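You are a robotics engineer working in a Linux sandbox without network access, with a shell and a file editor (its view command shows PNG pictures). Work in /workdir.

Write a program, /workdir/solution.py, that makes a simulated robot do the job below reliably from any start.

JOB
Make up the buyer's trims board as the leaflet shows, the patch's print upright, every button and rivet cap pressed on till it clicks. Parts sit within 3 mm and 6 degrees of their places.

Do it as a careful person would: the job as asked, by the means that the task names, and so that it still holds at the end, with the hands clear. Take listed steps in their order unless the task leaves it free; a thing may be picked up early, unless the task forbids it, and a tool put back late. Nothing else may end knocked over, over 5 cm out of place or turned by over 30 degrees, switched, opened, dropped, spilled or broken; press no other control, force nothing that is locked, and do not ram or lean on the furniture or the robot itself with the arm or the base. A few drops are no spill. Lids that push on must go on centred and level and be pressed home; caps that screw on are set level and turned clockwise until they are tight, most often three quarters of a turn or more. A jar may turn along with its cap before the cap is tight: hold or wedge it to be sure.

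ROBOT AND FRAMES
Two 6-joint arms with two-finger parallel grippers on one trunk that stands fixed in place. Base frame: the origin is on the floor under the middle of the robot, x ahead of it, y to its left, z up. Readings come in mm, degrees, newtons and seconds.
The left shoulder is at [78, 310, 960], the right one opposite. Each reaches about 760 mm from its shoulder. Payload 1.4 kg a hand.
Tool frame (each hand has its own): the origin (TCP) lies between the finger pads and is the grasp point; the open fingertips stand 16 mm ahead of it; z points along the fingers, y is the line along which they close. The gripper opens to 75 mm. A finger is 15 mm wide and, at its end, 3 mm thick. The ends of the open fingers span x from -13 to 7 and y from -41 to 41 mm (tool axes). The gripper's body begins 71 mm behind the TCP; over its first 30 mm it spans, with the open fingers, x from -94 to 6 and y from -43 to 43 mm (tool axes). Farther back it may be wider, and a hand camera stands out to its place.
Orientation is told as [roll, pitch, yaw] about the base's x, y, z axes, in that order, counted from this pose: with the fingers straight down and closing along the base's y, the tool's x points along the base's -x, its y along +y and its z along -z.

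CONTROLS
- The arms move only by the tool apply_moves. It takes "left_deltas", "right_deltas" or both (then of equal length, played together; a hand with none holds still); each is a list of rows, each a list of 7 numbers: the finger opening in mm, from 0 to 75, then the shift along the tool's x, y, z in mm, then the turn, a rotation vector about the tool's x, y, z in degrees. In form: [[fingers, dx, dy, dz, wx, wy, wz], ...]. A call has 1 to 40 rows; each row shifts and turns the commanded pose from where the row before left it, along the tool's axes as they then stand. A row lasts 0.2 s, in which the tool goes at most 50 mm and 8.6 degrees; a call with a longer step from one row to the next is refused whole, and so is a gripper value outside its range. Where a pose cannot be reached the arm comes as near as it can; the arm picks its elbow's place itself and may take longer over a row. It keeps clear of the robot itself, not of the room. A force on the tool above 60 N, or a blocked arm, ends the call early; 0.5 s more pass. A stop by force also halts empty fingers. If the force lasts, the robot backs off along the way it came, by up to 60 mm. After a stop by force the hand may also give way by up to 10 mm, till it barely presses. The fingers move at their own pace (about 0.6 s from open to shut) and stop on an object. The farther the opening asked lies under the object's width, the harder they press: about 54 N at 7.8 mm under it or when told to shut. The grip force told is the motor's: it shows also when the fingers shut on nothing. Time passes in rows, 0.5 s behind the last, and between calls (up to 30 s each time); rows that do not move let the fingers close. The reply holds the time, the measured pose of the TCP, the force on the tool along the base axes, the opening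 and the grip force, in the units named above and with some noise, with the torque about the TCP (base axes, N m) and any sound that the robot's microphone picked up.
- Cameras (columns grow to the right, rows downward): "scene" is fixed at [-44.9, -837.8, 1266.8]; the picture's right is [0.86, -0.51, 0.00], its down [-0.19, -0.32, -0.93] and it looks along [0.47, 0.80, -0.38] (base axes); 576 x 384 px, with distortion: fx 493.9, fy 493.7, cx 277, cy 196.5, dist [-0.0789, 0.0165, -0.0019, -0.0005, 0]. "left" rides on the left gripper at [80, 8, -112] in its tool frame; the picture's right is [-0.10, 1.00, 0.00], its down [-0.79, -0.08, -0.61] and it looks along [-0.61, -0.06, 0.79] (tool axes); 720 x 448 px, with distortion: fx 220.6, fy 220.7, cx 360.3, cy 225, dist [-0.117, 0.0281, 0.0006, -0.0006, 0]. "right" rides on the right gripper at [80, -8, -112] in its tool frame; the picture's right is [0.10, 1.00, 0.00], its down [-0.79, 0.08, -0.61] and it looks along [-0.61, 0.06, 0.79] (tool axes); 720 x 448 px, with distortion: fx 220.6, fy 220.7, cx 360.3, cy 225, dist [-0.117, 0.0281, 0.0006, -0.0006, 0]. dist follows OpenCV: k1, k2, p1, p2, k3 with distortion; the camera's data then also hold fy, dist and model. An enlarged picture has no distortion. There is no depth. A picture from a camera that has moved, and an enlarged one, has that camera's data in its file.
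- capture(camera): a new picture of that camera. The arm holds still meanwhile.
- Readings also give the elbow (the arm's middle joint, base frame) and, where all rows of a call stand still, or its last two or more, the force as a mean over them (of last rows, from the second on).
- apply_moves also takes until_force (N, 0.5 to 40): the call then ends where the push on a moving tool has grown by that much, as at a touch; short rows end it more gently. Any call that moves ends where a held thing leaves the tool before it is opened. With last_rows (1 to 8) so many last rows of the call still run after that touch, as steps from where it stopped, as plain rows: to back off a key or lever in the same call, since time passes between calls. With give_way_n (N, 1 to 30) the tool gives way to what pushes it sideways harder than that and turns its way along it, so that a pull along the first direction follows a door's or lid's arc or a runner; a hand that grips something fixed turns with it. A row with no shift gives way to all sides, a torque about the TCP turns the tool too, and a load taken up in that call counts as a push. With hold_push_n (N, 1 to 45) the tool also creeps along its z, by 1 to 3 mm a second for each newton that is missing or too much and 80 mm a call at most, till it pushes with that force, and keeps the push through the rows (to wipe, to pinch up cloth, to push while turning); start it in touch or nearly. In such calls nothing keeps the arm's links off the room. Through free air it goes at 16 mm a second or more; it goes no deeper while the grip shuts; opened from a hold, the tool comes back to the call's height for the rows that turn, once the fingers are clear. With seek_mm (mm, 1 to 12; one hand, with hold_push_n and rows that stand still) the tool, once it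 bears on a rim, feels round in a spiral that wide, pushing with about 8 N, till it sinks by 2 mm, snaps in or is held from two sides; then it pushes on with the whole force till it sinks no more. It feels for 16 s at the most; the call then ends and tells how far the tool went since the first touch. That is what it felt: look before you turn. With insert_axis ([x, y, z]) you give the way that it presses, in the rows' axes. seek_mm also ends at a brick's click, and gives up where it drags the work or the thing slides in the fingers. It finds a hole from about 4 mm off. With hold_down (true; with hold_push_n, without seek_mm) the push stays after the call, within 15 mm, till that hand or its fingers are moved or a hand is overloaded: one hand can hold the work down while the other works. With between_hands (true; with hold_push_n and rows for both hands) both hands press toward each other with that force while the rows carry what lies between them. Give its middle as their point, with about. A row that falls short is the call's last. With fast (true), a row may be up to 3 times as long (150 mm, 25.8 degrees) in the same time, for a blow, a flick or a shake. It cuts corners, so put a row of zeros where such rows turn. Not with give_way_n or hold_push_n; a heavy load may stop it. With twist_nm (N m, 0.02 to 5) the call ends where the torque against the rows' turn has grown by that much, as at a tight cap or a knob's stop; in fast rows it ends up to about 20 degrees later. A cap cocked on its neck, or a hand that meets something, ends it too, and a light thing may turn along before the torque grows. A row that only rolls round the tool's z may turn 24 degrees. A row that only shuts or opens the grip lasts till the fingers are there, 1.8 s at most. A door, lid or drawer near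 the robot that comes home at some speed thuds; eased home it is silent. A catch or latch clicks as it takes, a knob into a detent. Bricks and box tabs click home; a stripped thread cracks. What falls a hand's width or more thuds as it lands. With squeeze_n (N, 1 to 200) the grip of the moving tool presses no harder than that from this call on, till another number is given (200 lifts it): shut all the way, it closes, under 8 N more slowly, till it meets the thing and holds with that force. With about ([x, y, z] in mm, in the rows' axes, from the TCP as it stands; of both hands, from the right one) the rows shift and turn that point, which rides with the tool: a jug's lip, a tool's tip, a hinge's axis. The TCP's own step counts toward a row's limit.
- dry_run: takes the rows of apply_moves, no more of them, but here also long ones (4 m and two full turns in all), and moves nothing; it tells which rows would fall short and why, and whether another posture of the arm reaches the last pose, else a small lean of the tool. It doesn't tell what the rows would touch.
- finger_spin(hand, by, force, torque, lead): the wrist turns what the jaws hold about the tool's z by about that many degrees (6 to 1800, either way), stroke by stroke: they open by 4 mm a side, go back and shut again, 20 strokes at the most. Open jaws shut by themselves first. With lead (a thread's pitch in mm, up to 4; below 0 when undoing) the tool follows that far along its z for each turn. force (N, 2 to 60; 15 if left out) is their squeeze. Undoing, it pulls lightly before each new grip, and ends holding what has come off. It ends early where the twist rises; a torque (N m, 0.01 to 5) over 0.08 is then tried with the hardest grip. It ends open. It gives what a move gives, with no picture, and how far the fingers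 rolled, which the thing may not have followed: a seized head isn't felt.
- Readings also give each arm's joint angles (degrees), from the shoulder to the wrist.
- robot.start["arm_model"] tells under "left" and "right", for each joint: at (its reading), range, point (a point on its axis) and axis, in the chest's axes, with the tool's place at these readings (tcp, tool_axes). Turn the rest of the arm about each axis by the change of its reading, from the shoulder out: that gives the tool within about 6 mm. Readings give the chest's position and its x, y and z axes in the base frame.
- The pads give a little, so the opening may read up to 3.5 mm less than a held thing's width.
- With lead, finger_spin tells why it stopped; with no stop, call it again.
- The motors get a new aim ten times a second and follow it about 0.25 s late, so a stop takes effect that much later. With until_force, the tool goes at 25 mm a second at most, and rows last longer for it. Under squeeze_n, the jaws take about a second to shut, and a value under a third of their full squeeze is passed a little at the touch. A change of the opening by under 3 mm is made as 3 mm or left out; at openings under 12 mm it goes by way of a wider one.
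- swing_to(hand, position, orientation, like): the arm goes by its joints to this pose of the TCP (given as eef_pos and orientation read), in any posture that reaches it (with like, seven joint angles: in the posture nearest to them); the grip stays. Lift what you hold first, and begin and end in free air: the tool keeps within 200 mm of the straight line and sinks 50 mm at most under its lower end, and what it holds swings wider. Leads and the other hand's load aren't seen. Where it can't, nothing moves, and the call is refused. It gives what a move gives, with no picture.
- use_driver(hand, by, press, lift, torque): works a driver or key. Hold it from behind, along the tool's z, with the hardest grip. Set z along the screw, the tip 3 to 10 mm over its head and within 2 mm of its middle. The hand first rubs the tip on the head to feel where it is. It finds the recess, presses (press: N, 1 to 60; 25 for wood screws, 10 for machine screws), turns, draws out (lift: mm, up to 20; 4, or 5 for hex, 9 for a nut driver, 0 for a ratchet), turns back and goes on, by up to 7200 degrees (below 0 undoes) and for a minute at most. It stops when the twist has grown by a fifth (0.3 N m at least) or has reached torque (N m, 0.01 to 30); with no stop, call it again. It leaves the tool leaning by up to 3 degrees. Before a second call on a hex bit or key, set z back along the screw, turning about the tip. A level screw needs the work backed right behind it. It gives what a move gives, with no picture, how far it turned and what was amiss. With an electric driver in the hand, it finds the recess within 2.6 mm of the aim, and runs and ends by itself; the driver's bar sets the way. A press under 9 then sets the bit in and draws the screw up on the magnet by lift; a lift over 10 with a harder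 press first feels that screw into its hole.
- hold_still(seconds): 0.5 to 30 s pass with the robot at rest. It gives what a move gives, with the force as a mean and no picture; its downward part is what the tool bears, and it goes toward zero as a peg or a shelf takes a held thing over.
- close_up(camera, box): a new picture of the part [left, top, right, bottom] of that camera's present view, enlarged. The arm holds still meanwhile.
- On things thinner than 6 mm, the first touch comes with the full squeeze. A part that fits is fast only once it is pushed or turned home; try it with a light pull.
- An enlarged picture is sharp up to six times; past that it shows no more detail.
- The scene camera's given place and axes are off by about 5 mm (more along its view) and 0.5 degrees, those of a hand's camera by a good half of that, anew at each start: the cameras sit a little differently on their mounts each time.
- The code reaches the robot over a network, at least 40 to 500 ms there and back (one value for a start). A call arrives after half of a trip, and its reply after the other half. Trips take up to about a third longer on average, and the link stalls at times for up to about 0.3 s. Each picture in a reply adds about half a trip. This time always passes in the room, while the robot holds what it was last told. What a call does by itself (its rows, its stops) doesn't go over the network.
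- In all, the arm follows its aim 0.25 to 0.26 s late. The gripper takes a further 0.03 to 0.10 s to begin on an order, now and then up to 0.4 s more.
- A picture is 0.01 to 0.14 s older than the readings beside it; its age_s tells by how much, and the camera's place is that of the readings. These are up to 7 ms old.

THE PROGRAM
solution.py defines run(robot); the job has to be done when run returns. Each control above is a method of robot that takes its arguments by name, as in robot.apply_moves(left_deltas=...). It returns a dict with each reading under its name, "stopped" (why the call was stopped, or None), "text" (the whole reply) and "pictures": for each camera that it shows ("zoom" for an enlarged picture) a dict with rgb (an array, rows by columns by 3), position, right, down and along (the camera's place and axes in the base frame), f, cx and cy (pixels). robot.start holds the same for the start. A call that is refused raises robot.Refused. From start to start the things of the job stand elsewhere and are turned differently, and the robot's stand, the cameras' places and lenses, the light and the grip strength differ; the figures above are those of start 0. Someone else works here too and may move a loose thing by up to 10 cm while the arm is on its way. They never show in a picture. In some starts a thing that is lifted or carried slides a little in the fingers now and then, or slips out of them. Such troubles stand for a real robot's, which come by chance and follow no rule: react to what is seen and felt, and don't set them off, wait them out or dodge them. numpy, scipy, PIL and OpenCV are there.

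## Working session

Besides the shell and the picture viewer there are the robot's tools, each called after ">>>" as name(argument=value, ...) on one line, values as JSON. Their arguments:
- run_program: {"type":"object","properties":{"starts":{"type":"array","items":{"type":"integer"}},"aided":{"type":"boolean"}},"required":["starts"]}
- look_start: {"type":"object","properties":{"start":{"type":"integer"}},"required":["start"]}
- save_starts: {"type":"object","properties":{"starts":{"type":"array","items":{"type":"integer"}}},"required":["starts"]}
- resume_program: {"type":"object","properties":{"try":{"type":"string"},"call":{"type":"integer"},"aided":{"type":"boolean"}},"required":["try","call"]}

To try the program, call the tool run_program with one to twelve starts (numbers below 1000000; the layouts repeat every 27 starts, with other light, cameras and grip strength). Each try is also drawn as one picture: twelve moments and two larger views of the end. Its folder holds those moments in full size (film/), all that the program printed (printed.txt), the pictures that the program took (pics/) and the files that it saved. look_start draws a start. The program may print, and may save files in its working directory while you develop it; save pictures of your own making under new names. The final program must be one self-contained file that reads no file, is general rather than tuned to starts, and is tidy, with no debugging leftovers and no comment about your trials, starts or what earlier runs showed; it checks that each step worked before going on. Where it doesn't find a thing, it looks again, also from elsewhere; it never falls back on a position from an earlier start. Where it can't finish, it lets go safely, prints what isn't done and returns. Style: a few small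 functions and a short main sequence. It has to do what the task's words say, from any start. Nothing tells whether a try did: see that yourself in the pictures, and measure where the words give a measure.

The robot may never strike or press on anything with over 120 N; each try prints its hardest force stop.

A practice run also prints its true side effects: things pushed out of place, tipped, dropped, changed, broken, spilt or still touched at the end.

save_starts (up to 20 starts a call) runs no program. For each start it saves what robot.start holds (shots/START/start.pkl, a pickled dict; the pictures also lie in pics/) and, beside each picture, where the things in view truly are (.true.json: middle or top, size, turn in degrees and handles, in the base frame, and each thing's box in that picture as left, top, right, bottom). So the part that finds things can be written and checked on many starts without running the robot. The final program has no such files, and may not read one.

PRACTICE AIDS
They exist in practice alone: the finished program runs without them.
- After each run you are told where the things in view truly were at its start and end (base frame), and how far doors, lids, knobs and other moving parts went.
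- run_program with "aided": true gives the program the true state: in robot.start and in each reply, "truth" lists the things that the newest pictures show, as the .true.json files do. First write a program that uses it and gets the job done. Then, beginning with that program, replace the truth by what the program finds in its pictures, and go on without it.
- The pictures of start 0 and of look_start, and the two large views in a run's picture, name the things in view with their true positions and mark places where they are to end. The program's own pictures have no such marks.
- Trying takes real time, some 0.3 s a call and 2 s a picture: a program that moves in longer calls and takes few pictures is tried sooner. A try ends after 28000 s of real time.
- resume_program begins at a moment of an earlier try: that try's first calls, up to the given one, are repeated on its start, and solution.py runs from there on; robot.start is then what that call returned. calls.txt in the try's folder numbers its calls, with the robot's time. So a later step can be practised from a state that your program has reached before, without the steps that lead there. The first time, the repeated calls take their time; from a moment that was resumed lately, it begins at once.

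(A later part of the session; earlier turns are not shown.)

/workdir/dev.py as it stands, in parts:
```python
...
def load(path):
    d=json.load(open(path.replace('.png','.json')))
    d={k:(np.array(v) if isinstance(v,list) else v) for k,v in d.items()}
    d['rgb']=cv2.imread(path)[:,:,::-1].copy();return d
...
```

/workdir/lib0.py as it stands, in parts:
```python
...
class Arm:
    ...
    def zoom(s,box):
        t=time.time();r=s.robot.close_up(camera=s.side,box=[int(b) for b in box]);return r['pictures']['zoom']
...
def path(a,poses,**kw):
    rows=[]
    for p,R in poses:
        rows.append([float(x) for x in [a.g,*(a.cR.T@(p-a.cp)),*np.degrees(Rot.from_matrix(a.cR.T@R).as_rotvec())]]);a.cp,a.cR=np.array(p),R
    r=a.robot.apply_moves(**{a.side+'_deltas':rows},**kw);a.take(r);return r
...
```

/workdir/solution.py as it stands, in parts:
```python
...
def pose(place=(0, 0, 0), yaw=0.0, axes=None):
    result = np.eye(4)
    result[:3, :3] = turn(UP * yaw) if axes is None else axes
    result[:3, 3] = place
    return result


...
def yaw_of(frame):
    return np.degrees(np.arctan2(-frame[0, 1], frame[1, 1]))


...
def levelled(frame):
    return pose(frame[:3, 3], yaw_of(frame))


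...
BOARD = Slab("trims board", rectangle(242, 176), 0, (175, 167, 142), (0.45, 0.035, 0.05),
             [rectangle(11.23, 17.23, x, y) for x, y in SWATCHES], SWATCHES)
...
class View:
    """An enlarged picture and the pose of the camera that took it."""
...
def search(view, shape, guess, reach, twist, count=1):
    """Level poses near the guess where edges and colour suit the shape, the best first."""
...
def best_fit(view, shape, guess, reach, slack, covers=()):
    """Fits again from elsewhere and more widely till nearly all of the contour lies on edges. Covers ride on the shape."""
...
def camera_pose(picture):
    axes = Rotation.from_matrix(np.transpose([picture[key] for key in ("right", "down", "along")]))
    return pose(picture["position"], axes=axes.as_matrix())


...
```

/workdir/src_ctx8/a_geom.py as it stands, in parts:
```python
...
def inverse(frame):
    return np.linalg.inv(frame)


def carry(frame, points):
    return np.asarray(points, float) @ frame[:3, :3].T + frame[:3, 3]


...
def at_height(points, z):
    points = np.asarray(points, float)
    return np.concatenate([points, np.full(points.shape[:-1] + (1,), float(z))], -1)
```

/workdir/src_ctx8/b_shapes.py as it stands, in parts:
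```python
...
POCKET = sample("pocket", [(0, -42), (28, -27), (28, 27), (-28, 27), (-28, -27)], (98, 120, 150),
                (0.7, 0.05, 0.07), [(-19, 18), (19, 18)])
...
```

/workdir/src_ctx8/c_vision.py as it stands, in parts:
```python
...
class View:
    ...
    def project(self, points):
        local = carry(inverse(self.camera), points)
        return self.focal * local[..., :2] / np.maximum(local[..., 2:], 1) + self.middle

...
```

View /tmp/b.png

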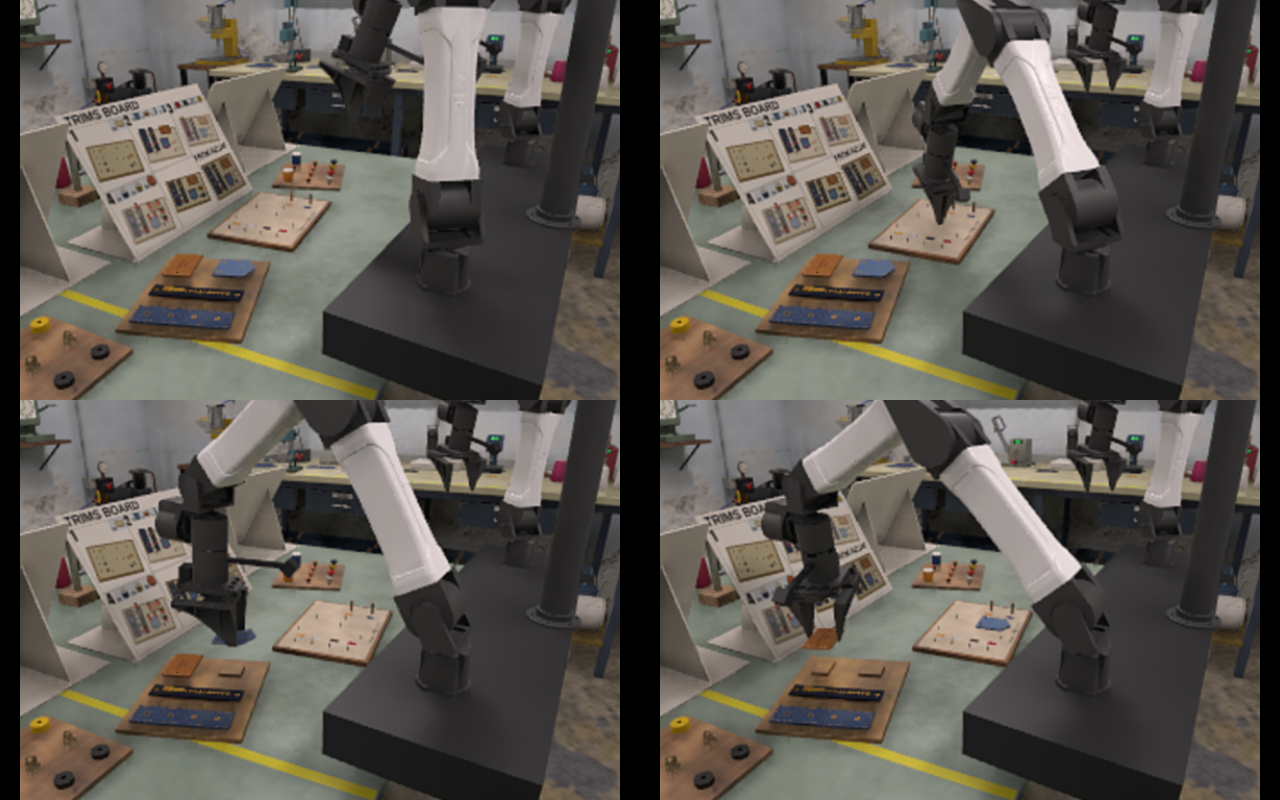

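View /tmp/a.png

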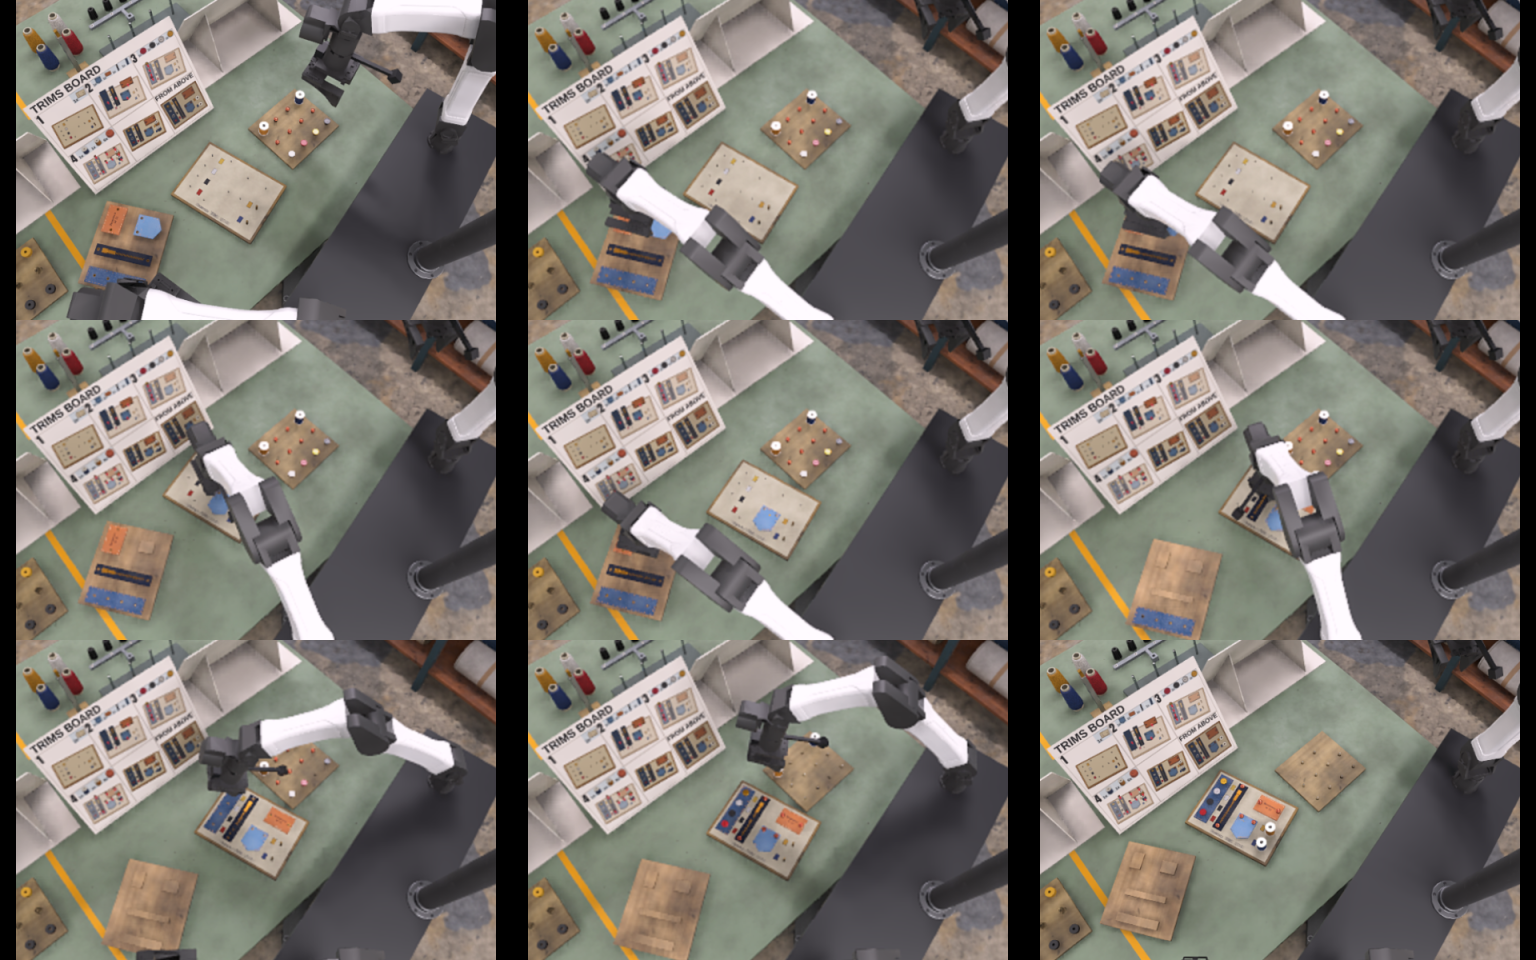

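```bash
cd /workdir && cat > chk.py <<'EOF'
import sys,glob,json,os
import numpy as np,cv2
from solution import *
def view(f):
    d=json.load(open(f[:-4]+'.json'));d['rgb']=cv2.imread(f)[:,:,::-1].copy()
    v=View(d,camera_pose(d));v.im=d['rgb'];return v
def board(v,guess,reach=100):
    best=(guess,0)
    for fr in search(v,BOARD,guess,reach,20,2):
        r=best_fit(v,BOARD,fr,12,(30,30,25,4,4,20))
        if r[1]>best[1]:best=r
    return best
if __name__=='__main__':
    run=sys.argv[1];x,y,z,yaw=map(float,sys.argv[2:6]);lo,hi=map(int,sys.argv[6:8])
    g=pose((x,y,z-7),yaw)
    for f in sorted(glob.glob(f'runs/{run}/pics/*zoom.png'),key=lambda f:int(os.path.basename(f).split('_')[0])):
        n=int(os.path.basename(f).split('_')[0])
        if lo<=n<=hi:
            v=view(f);fr,q=board(v,g)
            if q>.55:
                g=levelled(fr);print(n,fr[:3,3].round(),round(yaw_of(fr)),round(q,2),'cam',v.camera[:3,3].round())
EOF
python3 chk.py 053_start302 501 56 767 -78 55 115; echo; python3 chk.py 053_start302 340 100 767 -78 895 960; echo;  python3 chk.py 053_start308 451 104 760 -176 30 150
```

```text
57 [484.  45. 742.] -78 0.95 cam [ 176. -253. 1096.]
59 [468. -43. 742.] -65 0.59 cam [ 176. -253. 1096.]
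60 [464. -45. 742.] -65 0.63 cam [ 176. -253. 1096.]
67 [500.  30. 767.] -79 0.94 cam [ 171.   56. 1091.]
68 [498.  29. 768.] -79 0.95 cam [ 171.   56. 1091.]
71 [498.  29. 768.] -79 0.93 cam [ 171.   56. 1091.]
76 [436.  56. 763.] -79 0.98 cam [407. 111. 937.]
77 [436.  56. 763.] -79 0.95 cam [407. 111. 937.]
81 [434.  60. 765.] -79 0.85 cam [340. 128. 883.]
83 [434.  60. 765.] -79 0.85 cam [341. 131. 879.]
86 [433.  60. 765.] -79 0.81 cam [339. 130. 863.]
89 [433.  60. 765.] -79 0.81 cam [339. 129. 861.]
94 [430.  58. 765.] -79 0.84 cam [334. 128. 860.]
96 [429.  56. 765.] -80 0.84 cam [328. 124. 857.]
98 [423.  54. 765.] -80 0.84 cam [319. 119. 856.]
101 [412.  48. 765.] -80 0.83 cam [306. 113. 856.]
103 [401.  43. 765.] -80 0.83 cam [293. 109. 855.]
105 [389.  38. 765.] -79 0.84 cam [281. 104. 855.]
108 [378.  33. 765.] -79 0.84 cam [267.  98. 855.]
110 [367.  27. 765.] -79 0.83 cam [255.  93. 854.]
112 [355.  21. 765.] -79 0.84 cam [242.  87. 854.]

895 [353.  28. 752.] -78 0.67 cam [ 229. -159.  916.]
898 [353.  30. 751.] -78 0.55 cam [ 229. -160.  873.]
900 [353.  30. 751.] -78 0.55 cam [ 230. -159.  874.]
902 [353.  30. 752.] -78 0.56 cam [ 228. -159.  873.]
918 [353.   8. 767.] -79 0.9 cam [ 169.   46. 1090.]
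919 [352.   8. 768.] -79 0.88 cam [ 169.   46. 1090.]
921 [352.   8. 768.] -79 0.88 cam [ 169.   46. 1090.]

37 [464.  95. 747.] 179 0.99 cam [ 175. -321. 1052.]
43 [460.  73. 761.] -178 0.95 cam [ 174.   20. 1098.]
44 [461.  73. 761.] -178 0.94 cam [ 174.   20. 1098.]
45 [461.  73. 761.] -178 0.94 cam [ 174.   20. 1098.]
49 [462. 116. 761.] -177 0.95 cam [ 173.  390. 1093.]
50 [462. 116. 762.] -178 1.0 cam [ 173.  390. 1093.]
57 [455.  78. 737.] 179 0.97 cam [ 177. -211. 1096.]
58 [456.  80. 736.] 179 0.97 cam [ 177. -211. 1096.]
59 [462.  80. 735.] 177 1.0 cam [ 177. -211. 1096.]
60 [461.  80. 733.] 178 1.0 cam [ 177. -211. 1096.]
67 [468. 105. 736.] -179 1.0 cam [452. 278. 935.]
98 [509.  56. 764.] -178 0.78 cam [425. 226. 927.]
99 [509.  56. 764.] -178 0.79 cam [425. 226. 927.]
103 [508.  62. 760.] -177 0.74 cam [480. 207. 865.]
106 [508.  61. 760.] -177 0.73 cam [480. 210. 866.]
108 [509.  62. 760.] -177 0.76 cam [480. 207. 866.]
111 [508.  62. 761.] -177 0.76 cam [479. 209. 867.]
113 [508.  62. 760.] -177 0.74 cam [480. 209. 859.]
120 [511.  61. 762.] -177 0.79 cam [477. 211. 892.]
126 [515.  46. 768.] -178 0.95 cam [ 173.   70. 1090.]
127 [513.  45. 769.] -177 0.95 cam [ 173.   70. 1090.]
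130 [513.  45. 769.] -178 0.91 cam [ 172.   70. 1091.]
134 [516.  63. 760.] -178 0.93 cam [404. 126. 932.]
138 [514.  67. 759.] -177 0.84 cam [408. 132. 874.]
141 [512.  67. 760.] -177 0.81 cam [406. 135. 859.]
145 [510.  65. 760.] -178 0.76 cam [401. 133. 855.]
148 [508.  64. 760.] -178 0.77 cam [396. 131. 852.]
150 [499.  62. 760.] -178 0.78 cam [385. 129. 850.]
```

```bash
cd /workdir && cat > meas.py <<'EOF'
import numpy as np
# start: board(x,y,z,yaw), fly, zip, patch, pocket (x,y,z,yaw), then spools, buttons, caps (x,y,z)
D={
301:"441 223 762 -86;440 316 757 -86;445 264 759 -86;499 171 757 -86;411 199 757 -86;442 131 773;394 128 773;495 321 765;459 318 765;423 316 765;387 313 765;512 268 764;378 259 764;498 200 764;436 219 764;438 181 764",
302:"423 84 767 -78;409 177 762 -78;420 124 764 -78;488 41 762 -78;397 56 762 -78;436 -8 778;389 -18 778;461 188 769;426 181 769;391 173 769;356 165 769;486 138 768;355 110 768;482 70 768;495 14 768;418 80 768",
303:"503 58 760 138;568 -9 755 138;529 28 757 138;425 54 755 138;504 93 755 139;438 124 771;471 160 771;533 -49 763;557 -22 763;581 5 763;605 31 763;485 -23 762;574 77 762;447 35 762;404 73 762;505 65 762",
304:"538 91 753 -74;518 182 748 -74;532 130 750 -74;605 52 748 -74;516 63 748 -77;556 1 764;510 -13 764;570 198 755;536 188 755;501 178 755;466 168 755;597 149 754;468 113 754;598 80 754;613 25 754;533 86 754",
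305:"430 129 763 169;520 105 758 169;467 115 760 169;365 85 758 169;414 163 758 170;340 152 774;349 199 774;510 52 766;517 87 766;524 122 766;531 158 766;455 49 765;481 181 765;393 80 765;337 91 765;428 135 765",
306:"353 -28 750 79;330 -119 745 79;340 -65 747 79;309 37 745 79;388 -12 745 79;375 62 761;424 53 761;277 -109 753;312 -116 753;348 -122 753;383 -129 753;274 -54 752;406 -78 752;304 9 752;314 65 752;360 -26 752",
307:"523 -22 763 -109;557 65 758 -109;540 14 760 -109;557 -92 758 -109;487 -33 758 -110;488 -107 774;443 -91 774;609 49 765;575 60 765;541 71 765;507 83 765;605 -7 764;478 36 764;566 -64 764;548 -118 764;516 -22 764",
308:"502 87 760 -172;595 95 755 -172;542 87 757 -172;454 26 755 -172;477 112 755 -172;410 80 771;403 127 771;603 40 763;598 76 763;594 112 763;589 147 763;552 20 762;533 153 762;483 29 762;427 21 763;498 93 762",
309:"553 -130 765 -103;580 -41 760 -103;569 -93 762 -103;594 -196 760 -103;518 -145 760 -103;526 -218 776;479 -207 776;633 -53 767;598 -44 767;563 -36 767;528 -28 767;634 -108 766;503 -77 766;601 -169 766;588 -224 766;547 -132 766",
310:"497 101 762 -91;505 194 757 -91;503 140 759 -91;550 43 757 -91;466 80 757 -93;489 9 773;441 10 773;559 193 765;523 194 765;487 195 765;451 196 765;571 139 764;437 142 764;551 73 764;550 16 764;491 98 764",
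311:"535 -32 767 84;518 -124 762 84;524 -72 764 84;486 28 762 85;569 -14 762 84;550 59 778;598 54 778;465 -119 770;501 -123 770;536 -127 770;572 -131 770;458 -64 769;591 -79 769;483 0 769;489 57 769;541 -30 769",
312:"424 103 763 164;512 70 758 163;460 86 760 164;357 65 758 164;411 137 758 164;338 134 774;351 181 774;498 19 766;508 53 766;518 88 766;528 122 766;442 21 765;480 150 765;383 57 765;329 73 765;423 109 765"}
S=np.array([(-94,6),(-40,6),(55,55),(22,-31.5),(92,-6),(92,-54),(-94,60),(-94,24),(-94,-12),(-94,-48),(-40,73),(-40,-61),(26.5,55),(83.5,55),(3,-6),(41,-6)])
B={}
for s,t in D.items():
    r=[list(map(float,x.split())) for x in t.split(';')];b=B[s]=r[0];a=np.radians(b[3]);R=np.array([[np.cos(a),-np.sin(a)],[np.sin(a),np.cos(a)]])
    e=[np.linalg.norm(S-(np.array(p[:2])-b[:2])@R,axis=1).min() for p in r[1:]]
    if __name__=='__main__':print(s,'max off %.1f mm'%max(e),'max turn',max(abs(p[3]-b[3]) for p in r[1:5]),'z',[int(p[2]-b[2]) for p in r[1:]])
EOF
python3 meas.py
cat > fin2.py <<'EOF'
from chk import *
from meas import B
out=[]
for s,b in B.items():
    fs=sorted(glob.glob(f'runs/053_start{s}/pics/*zoom.png'),key=lambda f:int(os.path.basename(f).split('_')[0]))
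    g=pose((b[0],b[1],b[2]-7),b[3])
    for f in fs[::-1][:40]:
        v=view(f);fr,q=board(v,g,50)
        if q>.5:break
    G=np.stack(np.meshgrid(np.arange(-130,130,.58),np.arange(100,-100,-.58)),-1)
    im=cv2.remap(v.im,np.float32(v.project(carry(fr,at_height(G,4)))),None,cv2.INTER_CUBIC)[:,:,::-1].copy()
    cv2.putText(im,f'{s} {os.path.basename(f)} q{q:.2f}',(3,14),0,.5,(255,0,255),1);out.append(im)
cv2.imwrite('/tmp/a.png',np.vstack([np.hstack(out[i:i+4]) for i in range(0,12,4)]))
EOF
sleep 5; python3 fin2.py
```

```text
301 max off 1.3 mm max turn 0.0 z [-5, -3, -5, -5, 11, 11, 3, 3, 3, 3, 2, 2, 2, 2, 2]
302 max off 1.2 mm max turn 0.0 z [-5, -3, -5, -5, 11, 11, 2, 2, 2, 2, 1, 1, 1, 1, 1]
303 max off 4.9 mm max turn 1.0 z [-5, -3, -5, -5, 11, 11, 3, 3, 3, 3, 2, 2, 2, 2, 2]
304 max off 2.9 mm max turn 3.0 z [-5, -3, -5, -5, 11, 11, 2, 2, 2, 2, 1, 1, 1, 1, 1]
305 max off 1.2 mm max turn 1.0 z [-5, -3, -5, -5, 11, 11, 3, 3, 3, 3, 2, 2, 2, 2, 2]
306 max off 1.7 mm max turn 0.0 z [-5, -3, -5, -5, 11, 11, 3, 3, 3, 3, 2, 2, 2, 2, 2]
307 max off 2.3 mm max turn 1.0 z [-5, -3, -5, -5, 11, 11, 2, 2, 2, 2, 1, 1, 1, 1, 1]
308 max off 3.3 mm max turn 0.0 z [-5, -3, -5, -5, 11, 11, 3, 3, 3, 3, 2, 2, 2, 3, 2]
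309 max off 1.3 mm max turn 0.0 z [-5, -3, -5, -5, 11, 11, 2, 2, 2, 2, 1, 1, 1, 1, 1]
310 max off 2.3 mm max turn 2.0 z [-5, -3, -5, -5, 11, 11, 3, 3, 3, 3, 2, 2, 2, 2, 2]
311 max off 1.5 mm max turn 1.0 z [-5, -3, -5, -5, 11, 11, 3, 3, 3, 3, 2, 2, 2, 2, 2]
312 max off 2.4 mm max turn 1.0 z [-5, -3, -5, -5, 11, 11, 3, 3, 3, 3, 2, 2, 2, 2, 2]
```

View /tmp/a.png

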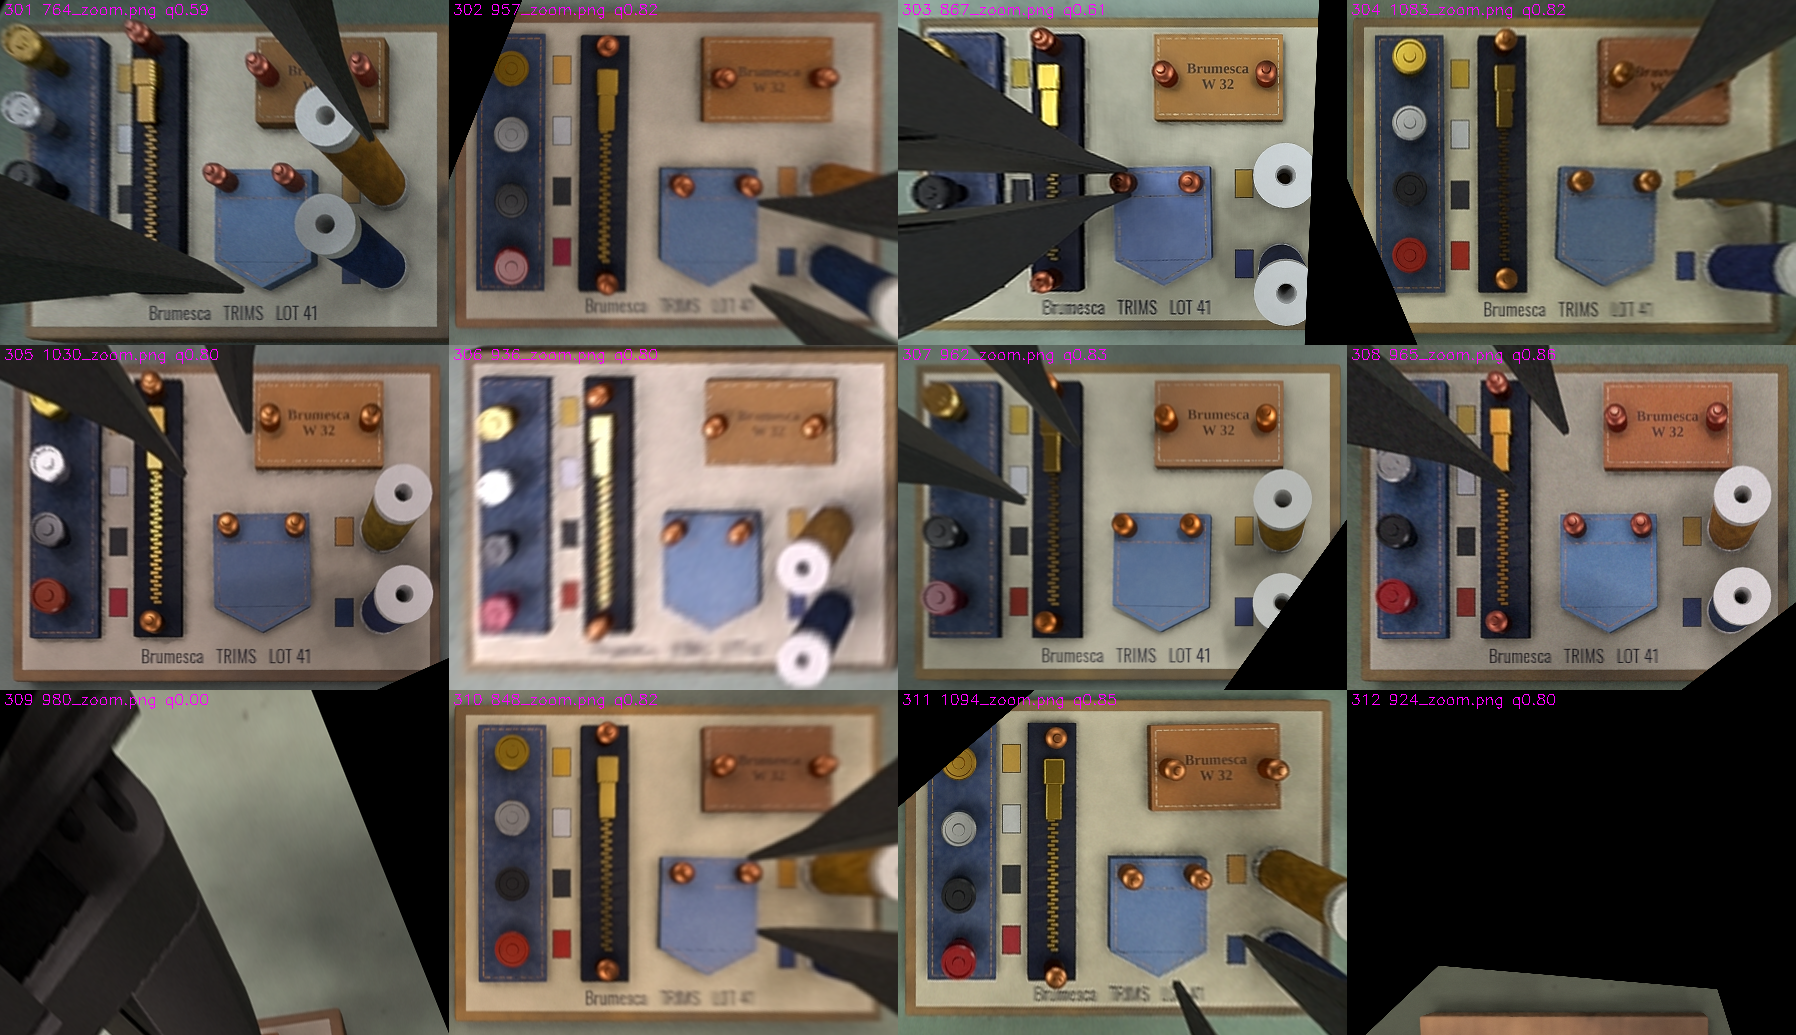

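```bash
cd /workdir && cat > meas2.py <<'EOF'
from meas import *
P=np.array([(0,-42),(28,-27),(28,27),(-28,27),(-28,-27)])+(22,-24)
for s,t in D.items():
    r=[list(map(float,x.split())) for x in t.split(';')];b=r[0];a=np.radians(b[3]);R=np.array([[np.cos(a),-np.sin(a)],[np.sin(a),np.cos(a)]])
    e=[np.linalg.norm(S-(np.array(p[:2])-b[:2])@R,axis=1).min() for p in r[1:]]
    W=P@R.T+b[:2];mid=(W.min(0)+W.max(0))/2
    print(s,'others %.1f'%max(e[:3]+e[4:]),'pocket vs fixed point %.1f'%e[3],'pocket vs middle of its upright box %.1f'%np.linalg.norm(mid-r[4][:2]),'turn',r[4][3]-b[3])
EOF
python3 meas2.py
python3 - <<'EOF'
import json,glob,numpy as np
# is the told 'middle' the middle of the base-aligned box?  check on untouched starts: pocket in the rest's frame
P=np.array([(0,-42),(28,-27),(28,27),(-28,27),(-28,-27)])+(62,-36)
o=[]
for d in sorted(glob.glob('/workdir/shots/*')):
    T={}
    for f in glob.glob(d+'/**/*.true.json',recursive=True):
        j=json.load(open(f))
        for t in (j if isinstance(j,list) else j.get('things',[])):T[t.get('name')]=t
    if 'pocket sample' in T and 'sample rest' in T:
        p,b=T['pocket sample'],T['sample rest']
        if not o:print(p)
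        k=[k for k in b if 'turn' in k][0];m=[k for k in b if 'middle' in k][0]
        a=np.radians(b[k]);R=np.array([[np.cos(a),-np.sin(a)],[np.sin(a),np.cos(a)]]);W=P@R.T+b[m][:2]
        o.append((b[k],np.linalg.norm((W.min(0)+W.max(0))/2-p[m][:2]),np.linalg.norm(np.array([62,-43.5])@R.T+b[m][:2]-p[m][:2])))
print(np.round(sorted(o),1))
EOF
ls runs/053_start309/pics/*zoom.png | sort -V | tail -1; python3 - <<'EOF'
import os;os.chdir('/workdir')
import sys;sys.path.insert(0,'.')
from chk import *
from meas import B
out=[]
for s,guesses in ((309,[(553,-130),(470,-100),(420,-60)]),(312,[(424,103),(380,100)])):
    b=B[s]
    fs=sorted(glob.glob(f'runs/053_start{s}/pics/*zoom.png'),key=lambda f:int(os.path.basename(f).split('_')[0]))
    out.append(cv2.resize(cv2.imread(fs[-1]),(640,400)))
    for f in fs[::-1][:150]:
        v=view(f);fr,q=board(v,pose((*guesses[0],b[2]-7),b[3]),160)
        px=v.project(carry(fr,at_height(BOARD.outline*.85,0)))
        if q>.6 and (px>0).all() and (px<v.im.shape[1::-1]).all():break
    G=np.stack(np.meshgrid(np.linspace(-160,160,640),np.linspace(100,-100,400)),-1)
    im=cv2.remap(v.im,np.float32(v.project(carry(fr,at_height(G,4)))),None,cv2.INTER_CUBIC)[:,:,::-1].copy()
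    cv2.putText(im,f'{s} {os.path.basename(f)} of {os.path.basename(fs[-1])} q{q:.2f}',(3,14),0,.5,(255,0,255),1);out.append(im)
cv2.imwrite('/tmp/a.png',np.vstack([np.hstack(out[i:i+2]) for i in (0,2)]))
EOF
```

```text
301 others 1.3 pocket vs fixed point 0.2 pocket vs middle of its upright box 1.2 turn 0.0
302 others 1.2 pocket vs fixed point 0.2 pocket vs middle of its upright box 3.1 turn 0.0
303 others 1.3 pocket vs fixed point 4.9 pocket vs middle of its upright box 2.8 turn 1.0
304 others 1.7 pocket vs fixed point 2.9 pocket vs middle of its upright box 1.7 turn -3.0
305 others 1.2 pocket vs fixed point 1.2 pocket vs middle of its upright box 1.9 turn 1.0
306 others 1.7 pocket vs fixed point 0.4 pocket vs middle of its upright box 2.7 turn 0.0
307 others 2.3 pocket vs fixed point 1.0 pocket vs middle of its upright box 4.1 turn -1.0
308 others 1.6 pocket vs fixed point 3.3 pocket vs middle of its upright box 1.2 turn 0.0
309 others 1.3 pocket vs fixed point 0.9 pocket vs middle of its upright box 2.7 turn 0.0
310 others 2.3 pocket vs fixed point 1.0 pocket vs middle of its upright box 0.9 turn -2.0
311 others 1.5 pocket vs fixed point 0.7 pocket vs middle of its upright box 2.3 turn 0.0
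312 others 1.5 pocket vs fixed point 2.4 pocket vs middle of its upright box 2.2 turn 0.0
{'name': 'pocket sample', 'centre': [543.0, 199.0, 763.0], 'size': [56.0, 69.0, 4.0], 'yaw': -108.0, 'tilt': 0, 'foot_top_z': [761.0, 765.0]}
runs/053_start309/pics/1081_zoom.pngTraceback (most recent call last):
  File "<stdin>", line 13, in <module>
IndexError: list index out of range
```

View /tmp/a.png

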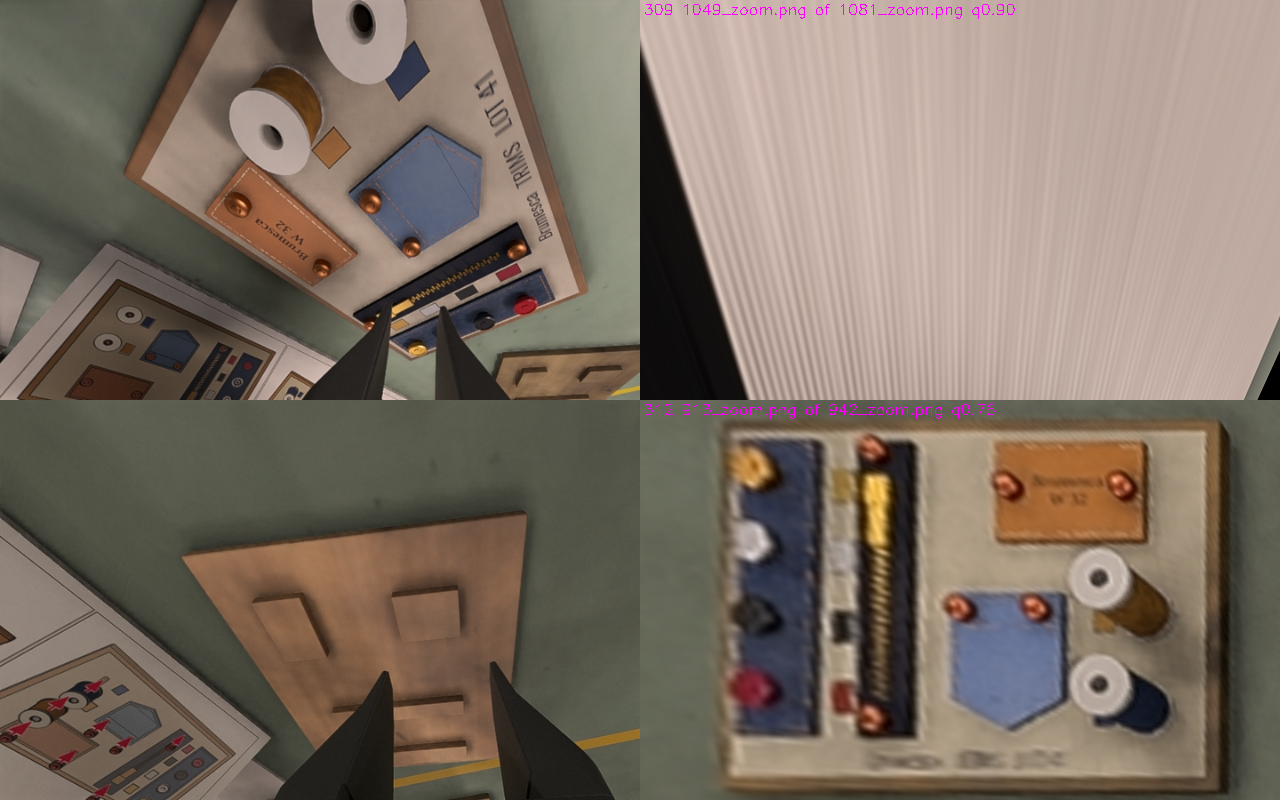

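```bash
cd /workdir && python3 - <<'EOF'
import json,glob,numpy as np
o=[]
for d in sorted(glob.glob('/workdir/shots/*')):
    T={}
    for f in glob.glob(d+'/**/*.true.json',recursive=True):
        j=json.load(open(f))
        for t in (j if isinstance(j,list) else j.get('things',[])):T[t.get('name')]=t
    if 'pocket sample' in T and 'waistband patch' in T:
        p,b=T['pocket sample'],T['waistband patch']
        a=np.radians(b['yaw']);R=np.array([[np.cos(a),-np.sin(a)],[np.sin(a),np.cos(a)]])
        o.append((b['yaw'],*((np.array(p['centre'][:2])-b['centre'][:2])@R+(62,53)-(62,-43.5)),*p['size'][:2]))
print('untouched pockets: yaw, told middle minus my reference point (own axes), size');print(np.round(sorted(o),1))
from meas import *
for s,t in D.items():
    r=[list(map(float,x.split())) for x in t.split(';')];b=r[0];a=np.radians(b[3]);R=np.array([[np.cos(a),-np.sin(a)],[np.sin(a),np.cos(a)]])
    print(s,b[3],((np.array(r[4][:2])-b[:2])@R-(22,-31.5)).round(1))
from chk import *
for s,n in ((303,867),(308,965),(304,1083),(305,1030),(310,848),(311,1094),(302,957),(307,962)):
    b=B[s];v=view(f'runs/053_start{s}/pics/{n}_zoom.png');fr,q=board(v,pose((b[0],b[1],b[2]-7),b[3]),50)
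    p,qp=best_fit(v,POCKET,fr@pose((22,-24,0)),6,(30,30,.2,.05,.05,20));rel=inverse(fr@pose((22,-24,0)))@p
    print(s,'pocket outline off its place',rel[:2,3].round(1),'deg',round(yaw_of(rel),1),'q',round(q,2),round(qp,2))
EOF
```

```text
untouched pockets: yaw, told middle minus my reference point (own axes), size
[[-1.34e+02 -9.00e-01  6.70e+00  5.60e+01  6.90e+01]
 [-1.27e+02 -1.20e+00  6.70e+00  5.60e+01  6.90e+01]
 [-1.13e+02 -1.00e-01  2.00e+00  5.60e+01  6.90e+01]
 [-1.11e+02  1.30e+00  3.80e+00  5.60e+01  6.90e+01]
 [-1.10e+02 -1.00e+00  5.70e+00  5.60e+01  6.90e+01]
 [-1.09e+02  6.00e-01  5.70e+00  5.60e+01  6.90e+01]
 [-1.08e+02 -7.00e-01  1.60e+00  5.60e+01  6.90e+01]
 [-1.08e+02 -4.00e-01  3.80e+00  5.60e+01  6.90e+01]
 [-1.06e+02  8.00e-01  3.10e+00  5.60e+01  6.90e+01]
 [-1.03e+02 -5.00e-01  9.00e-01  5.60e+01  6.90e+01]
 [-1.00e+02  4.00e-01  2.10e+00  5.60e+01  6.90e+01]
 [-9.50e+01  1.30e+00  1.30e+00  5.60e+01  6.90e+01]
 [-9.20e+01  3.00e-01  1.50e+00  5.60e+01  6.90e+01]
 [-9.10e+01 -4.00e-01  3.50e+00  5.60e+01  6.90e+01]
 [-9.00e+01  1.00e+00  1.50e+00  5.60e+01  6.90e+01]
 [-8.90e+01  4.00e-01  3.50e+00  5.60e+01  6.90e+01]
 [-8.70e+01 -1.00e+00  1.40e+00  5.60e+01  6.90e+01]
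 [-8.60e+01  4.00e-01  2.20e+00  5.60e+01  6.90e+01]
 [-8.60e+01  5.00e-01  3.20e+00  5.60e+01  6.90e+01]
 [-8.50e+01 -0.00e+00  4.20e+00  5.60e+01  6.90e+01]
 [-8.40e+01  1.00e-01  2.00e+00  5.60e+01  6.90e+01]
 [-8.40e+01  1.00e-01  2.00e+00  5.60e+01  6.90e+01]
 [-8.00e+01  1.60e+00  1.80e+00  5.60e+01  6.90e+01]
 [-7.10e+01  3.00e-01  2.30e+00  5.60e+01  6.90e+01]
 [-7.00e+01 -3.00e-01  5.10e+00  5.60e+01  6.90e+01]
 [-6.50e+01 -2.00e-01  6.10e+00  5.60e+01  6.90e+01]
 [-6.50e+01 -2.00e-01  3.90e+00  5.60e+01  6.90e+01]]
301 -86.0 [-0.2 -0.1]
302 -78.0 [-0.   0.2]
303 138.0 [0.7 4.8]
304 -74.0 [-1.1  2.6]
305 169.0 [0.2 1.2]
306 79.0 [0.4 0.2]
307 -109.0 [0.1 1. ]
308 -172.0 [-0.7  3.3]
309 -103.0 [0.5 0.8]
310 -91.0 [-0.5  0.9]
311 84.0 [-0.5 -0.4]
312 164.0 [-0.1  2.4]
303 pocket outline off its place [1.  0.5] deg 1.3 q 0.61 0.68
308 pocket outline off its place [-0.6 -0.6] deg 0.1 q 0.86 0.71
304 pocket outline off its place [-0.9 -0.1] deg -2.0 q 0.82 0.71
305 pocket outline off its place [-0.4 -0.4] deg 0.7 q 0.8 0.67
310 pocket outline off its place [-1.2  0.1] deg -1.5 q 0.82 0.72
311 pocket outline off its place [-0.9 -0.8] deg -0.2 q 0.85 0.76
302 pocket outline off its place [-1.  -0.1] deg -0.6 q 0.82 0.68
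307 pocket outline off its place [ 0.5 -0.2] deg -1.0 q 0.83 0.7
```

```bash
cd /workdir; cat runs/053_start*/calls.txt | awk '{$1="";$2="";print}' | sort | uniq -c; md5sum solution.py
```

```text
   6344   s apply_moves
   3575   s close_up
    911   s swing_to
5548c9d6549dc950ada03ab0e382c22b  solution.py
```

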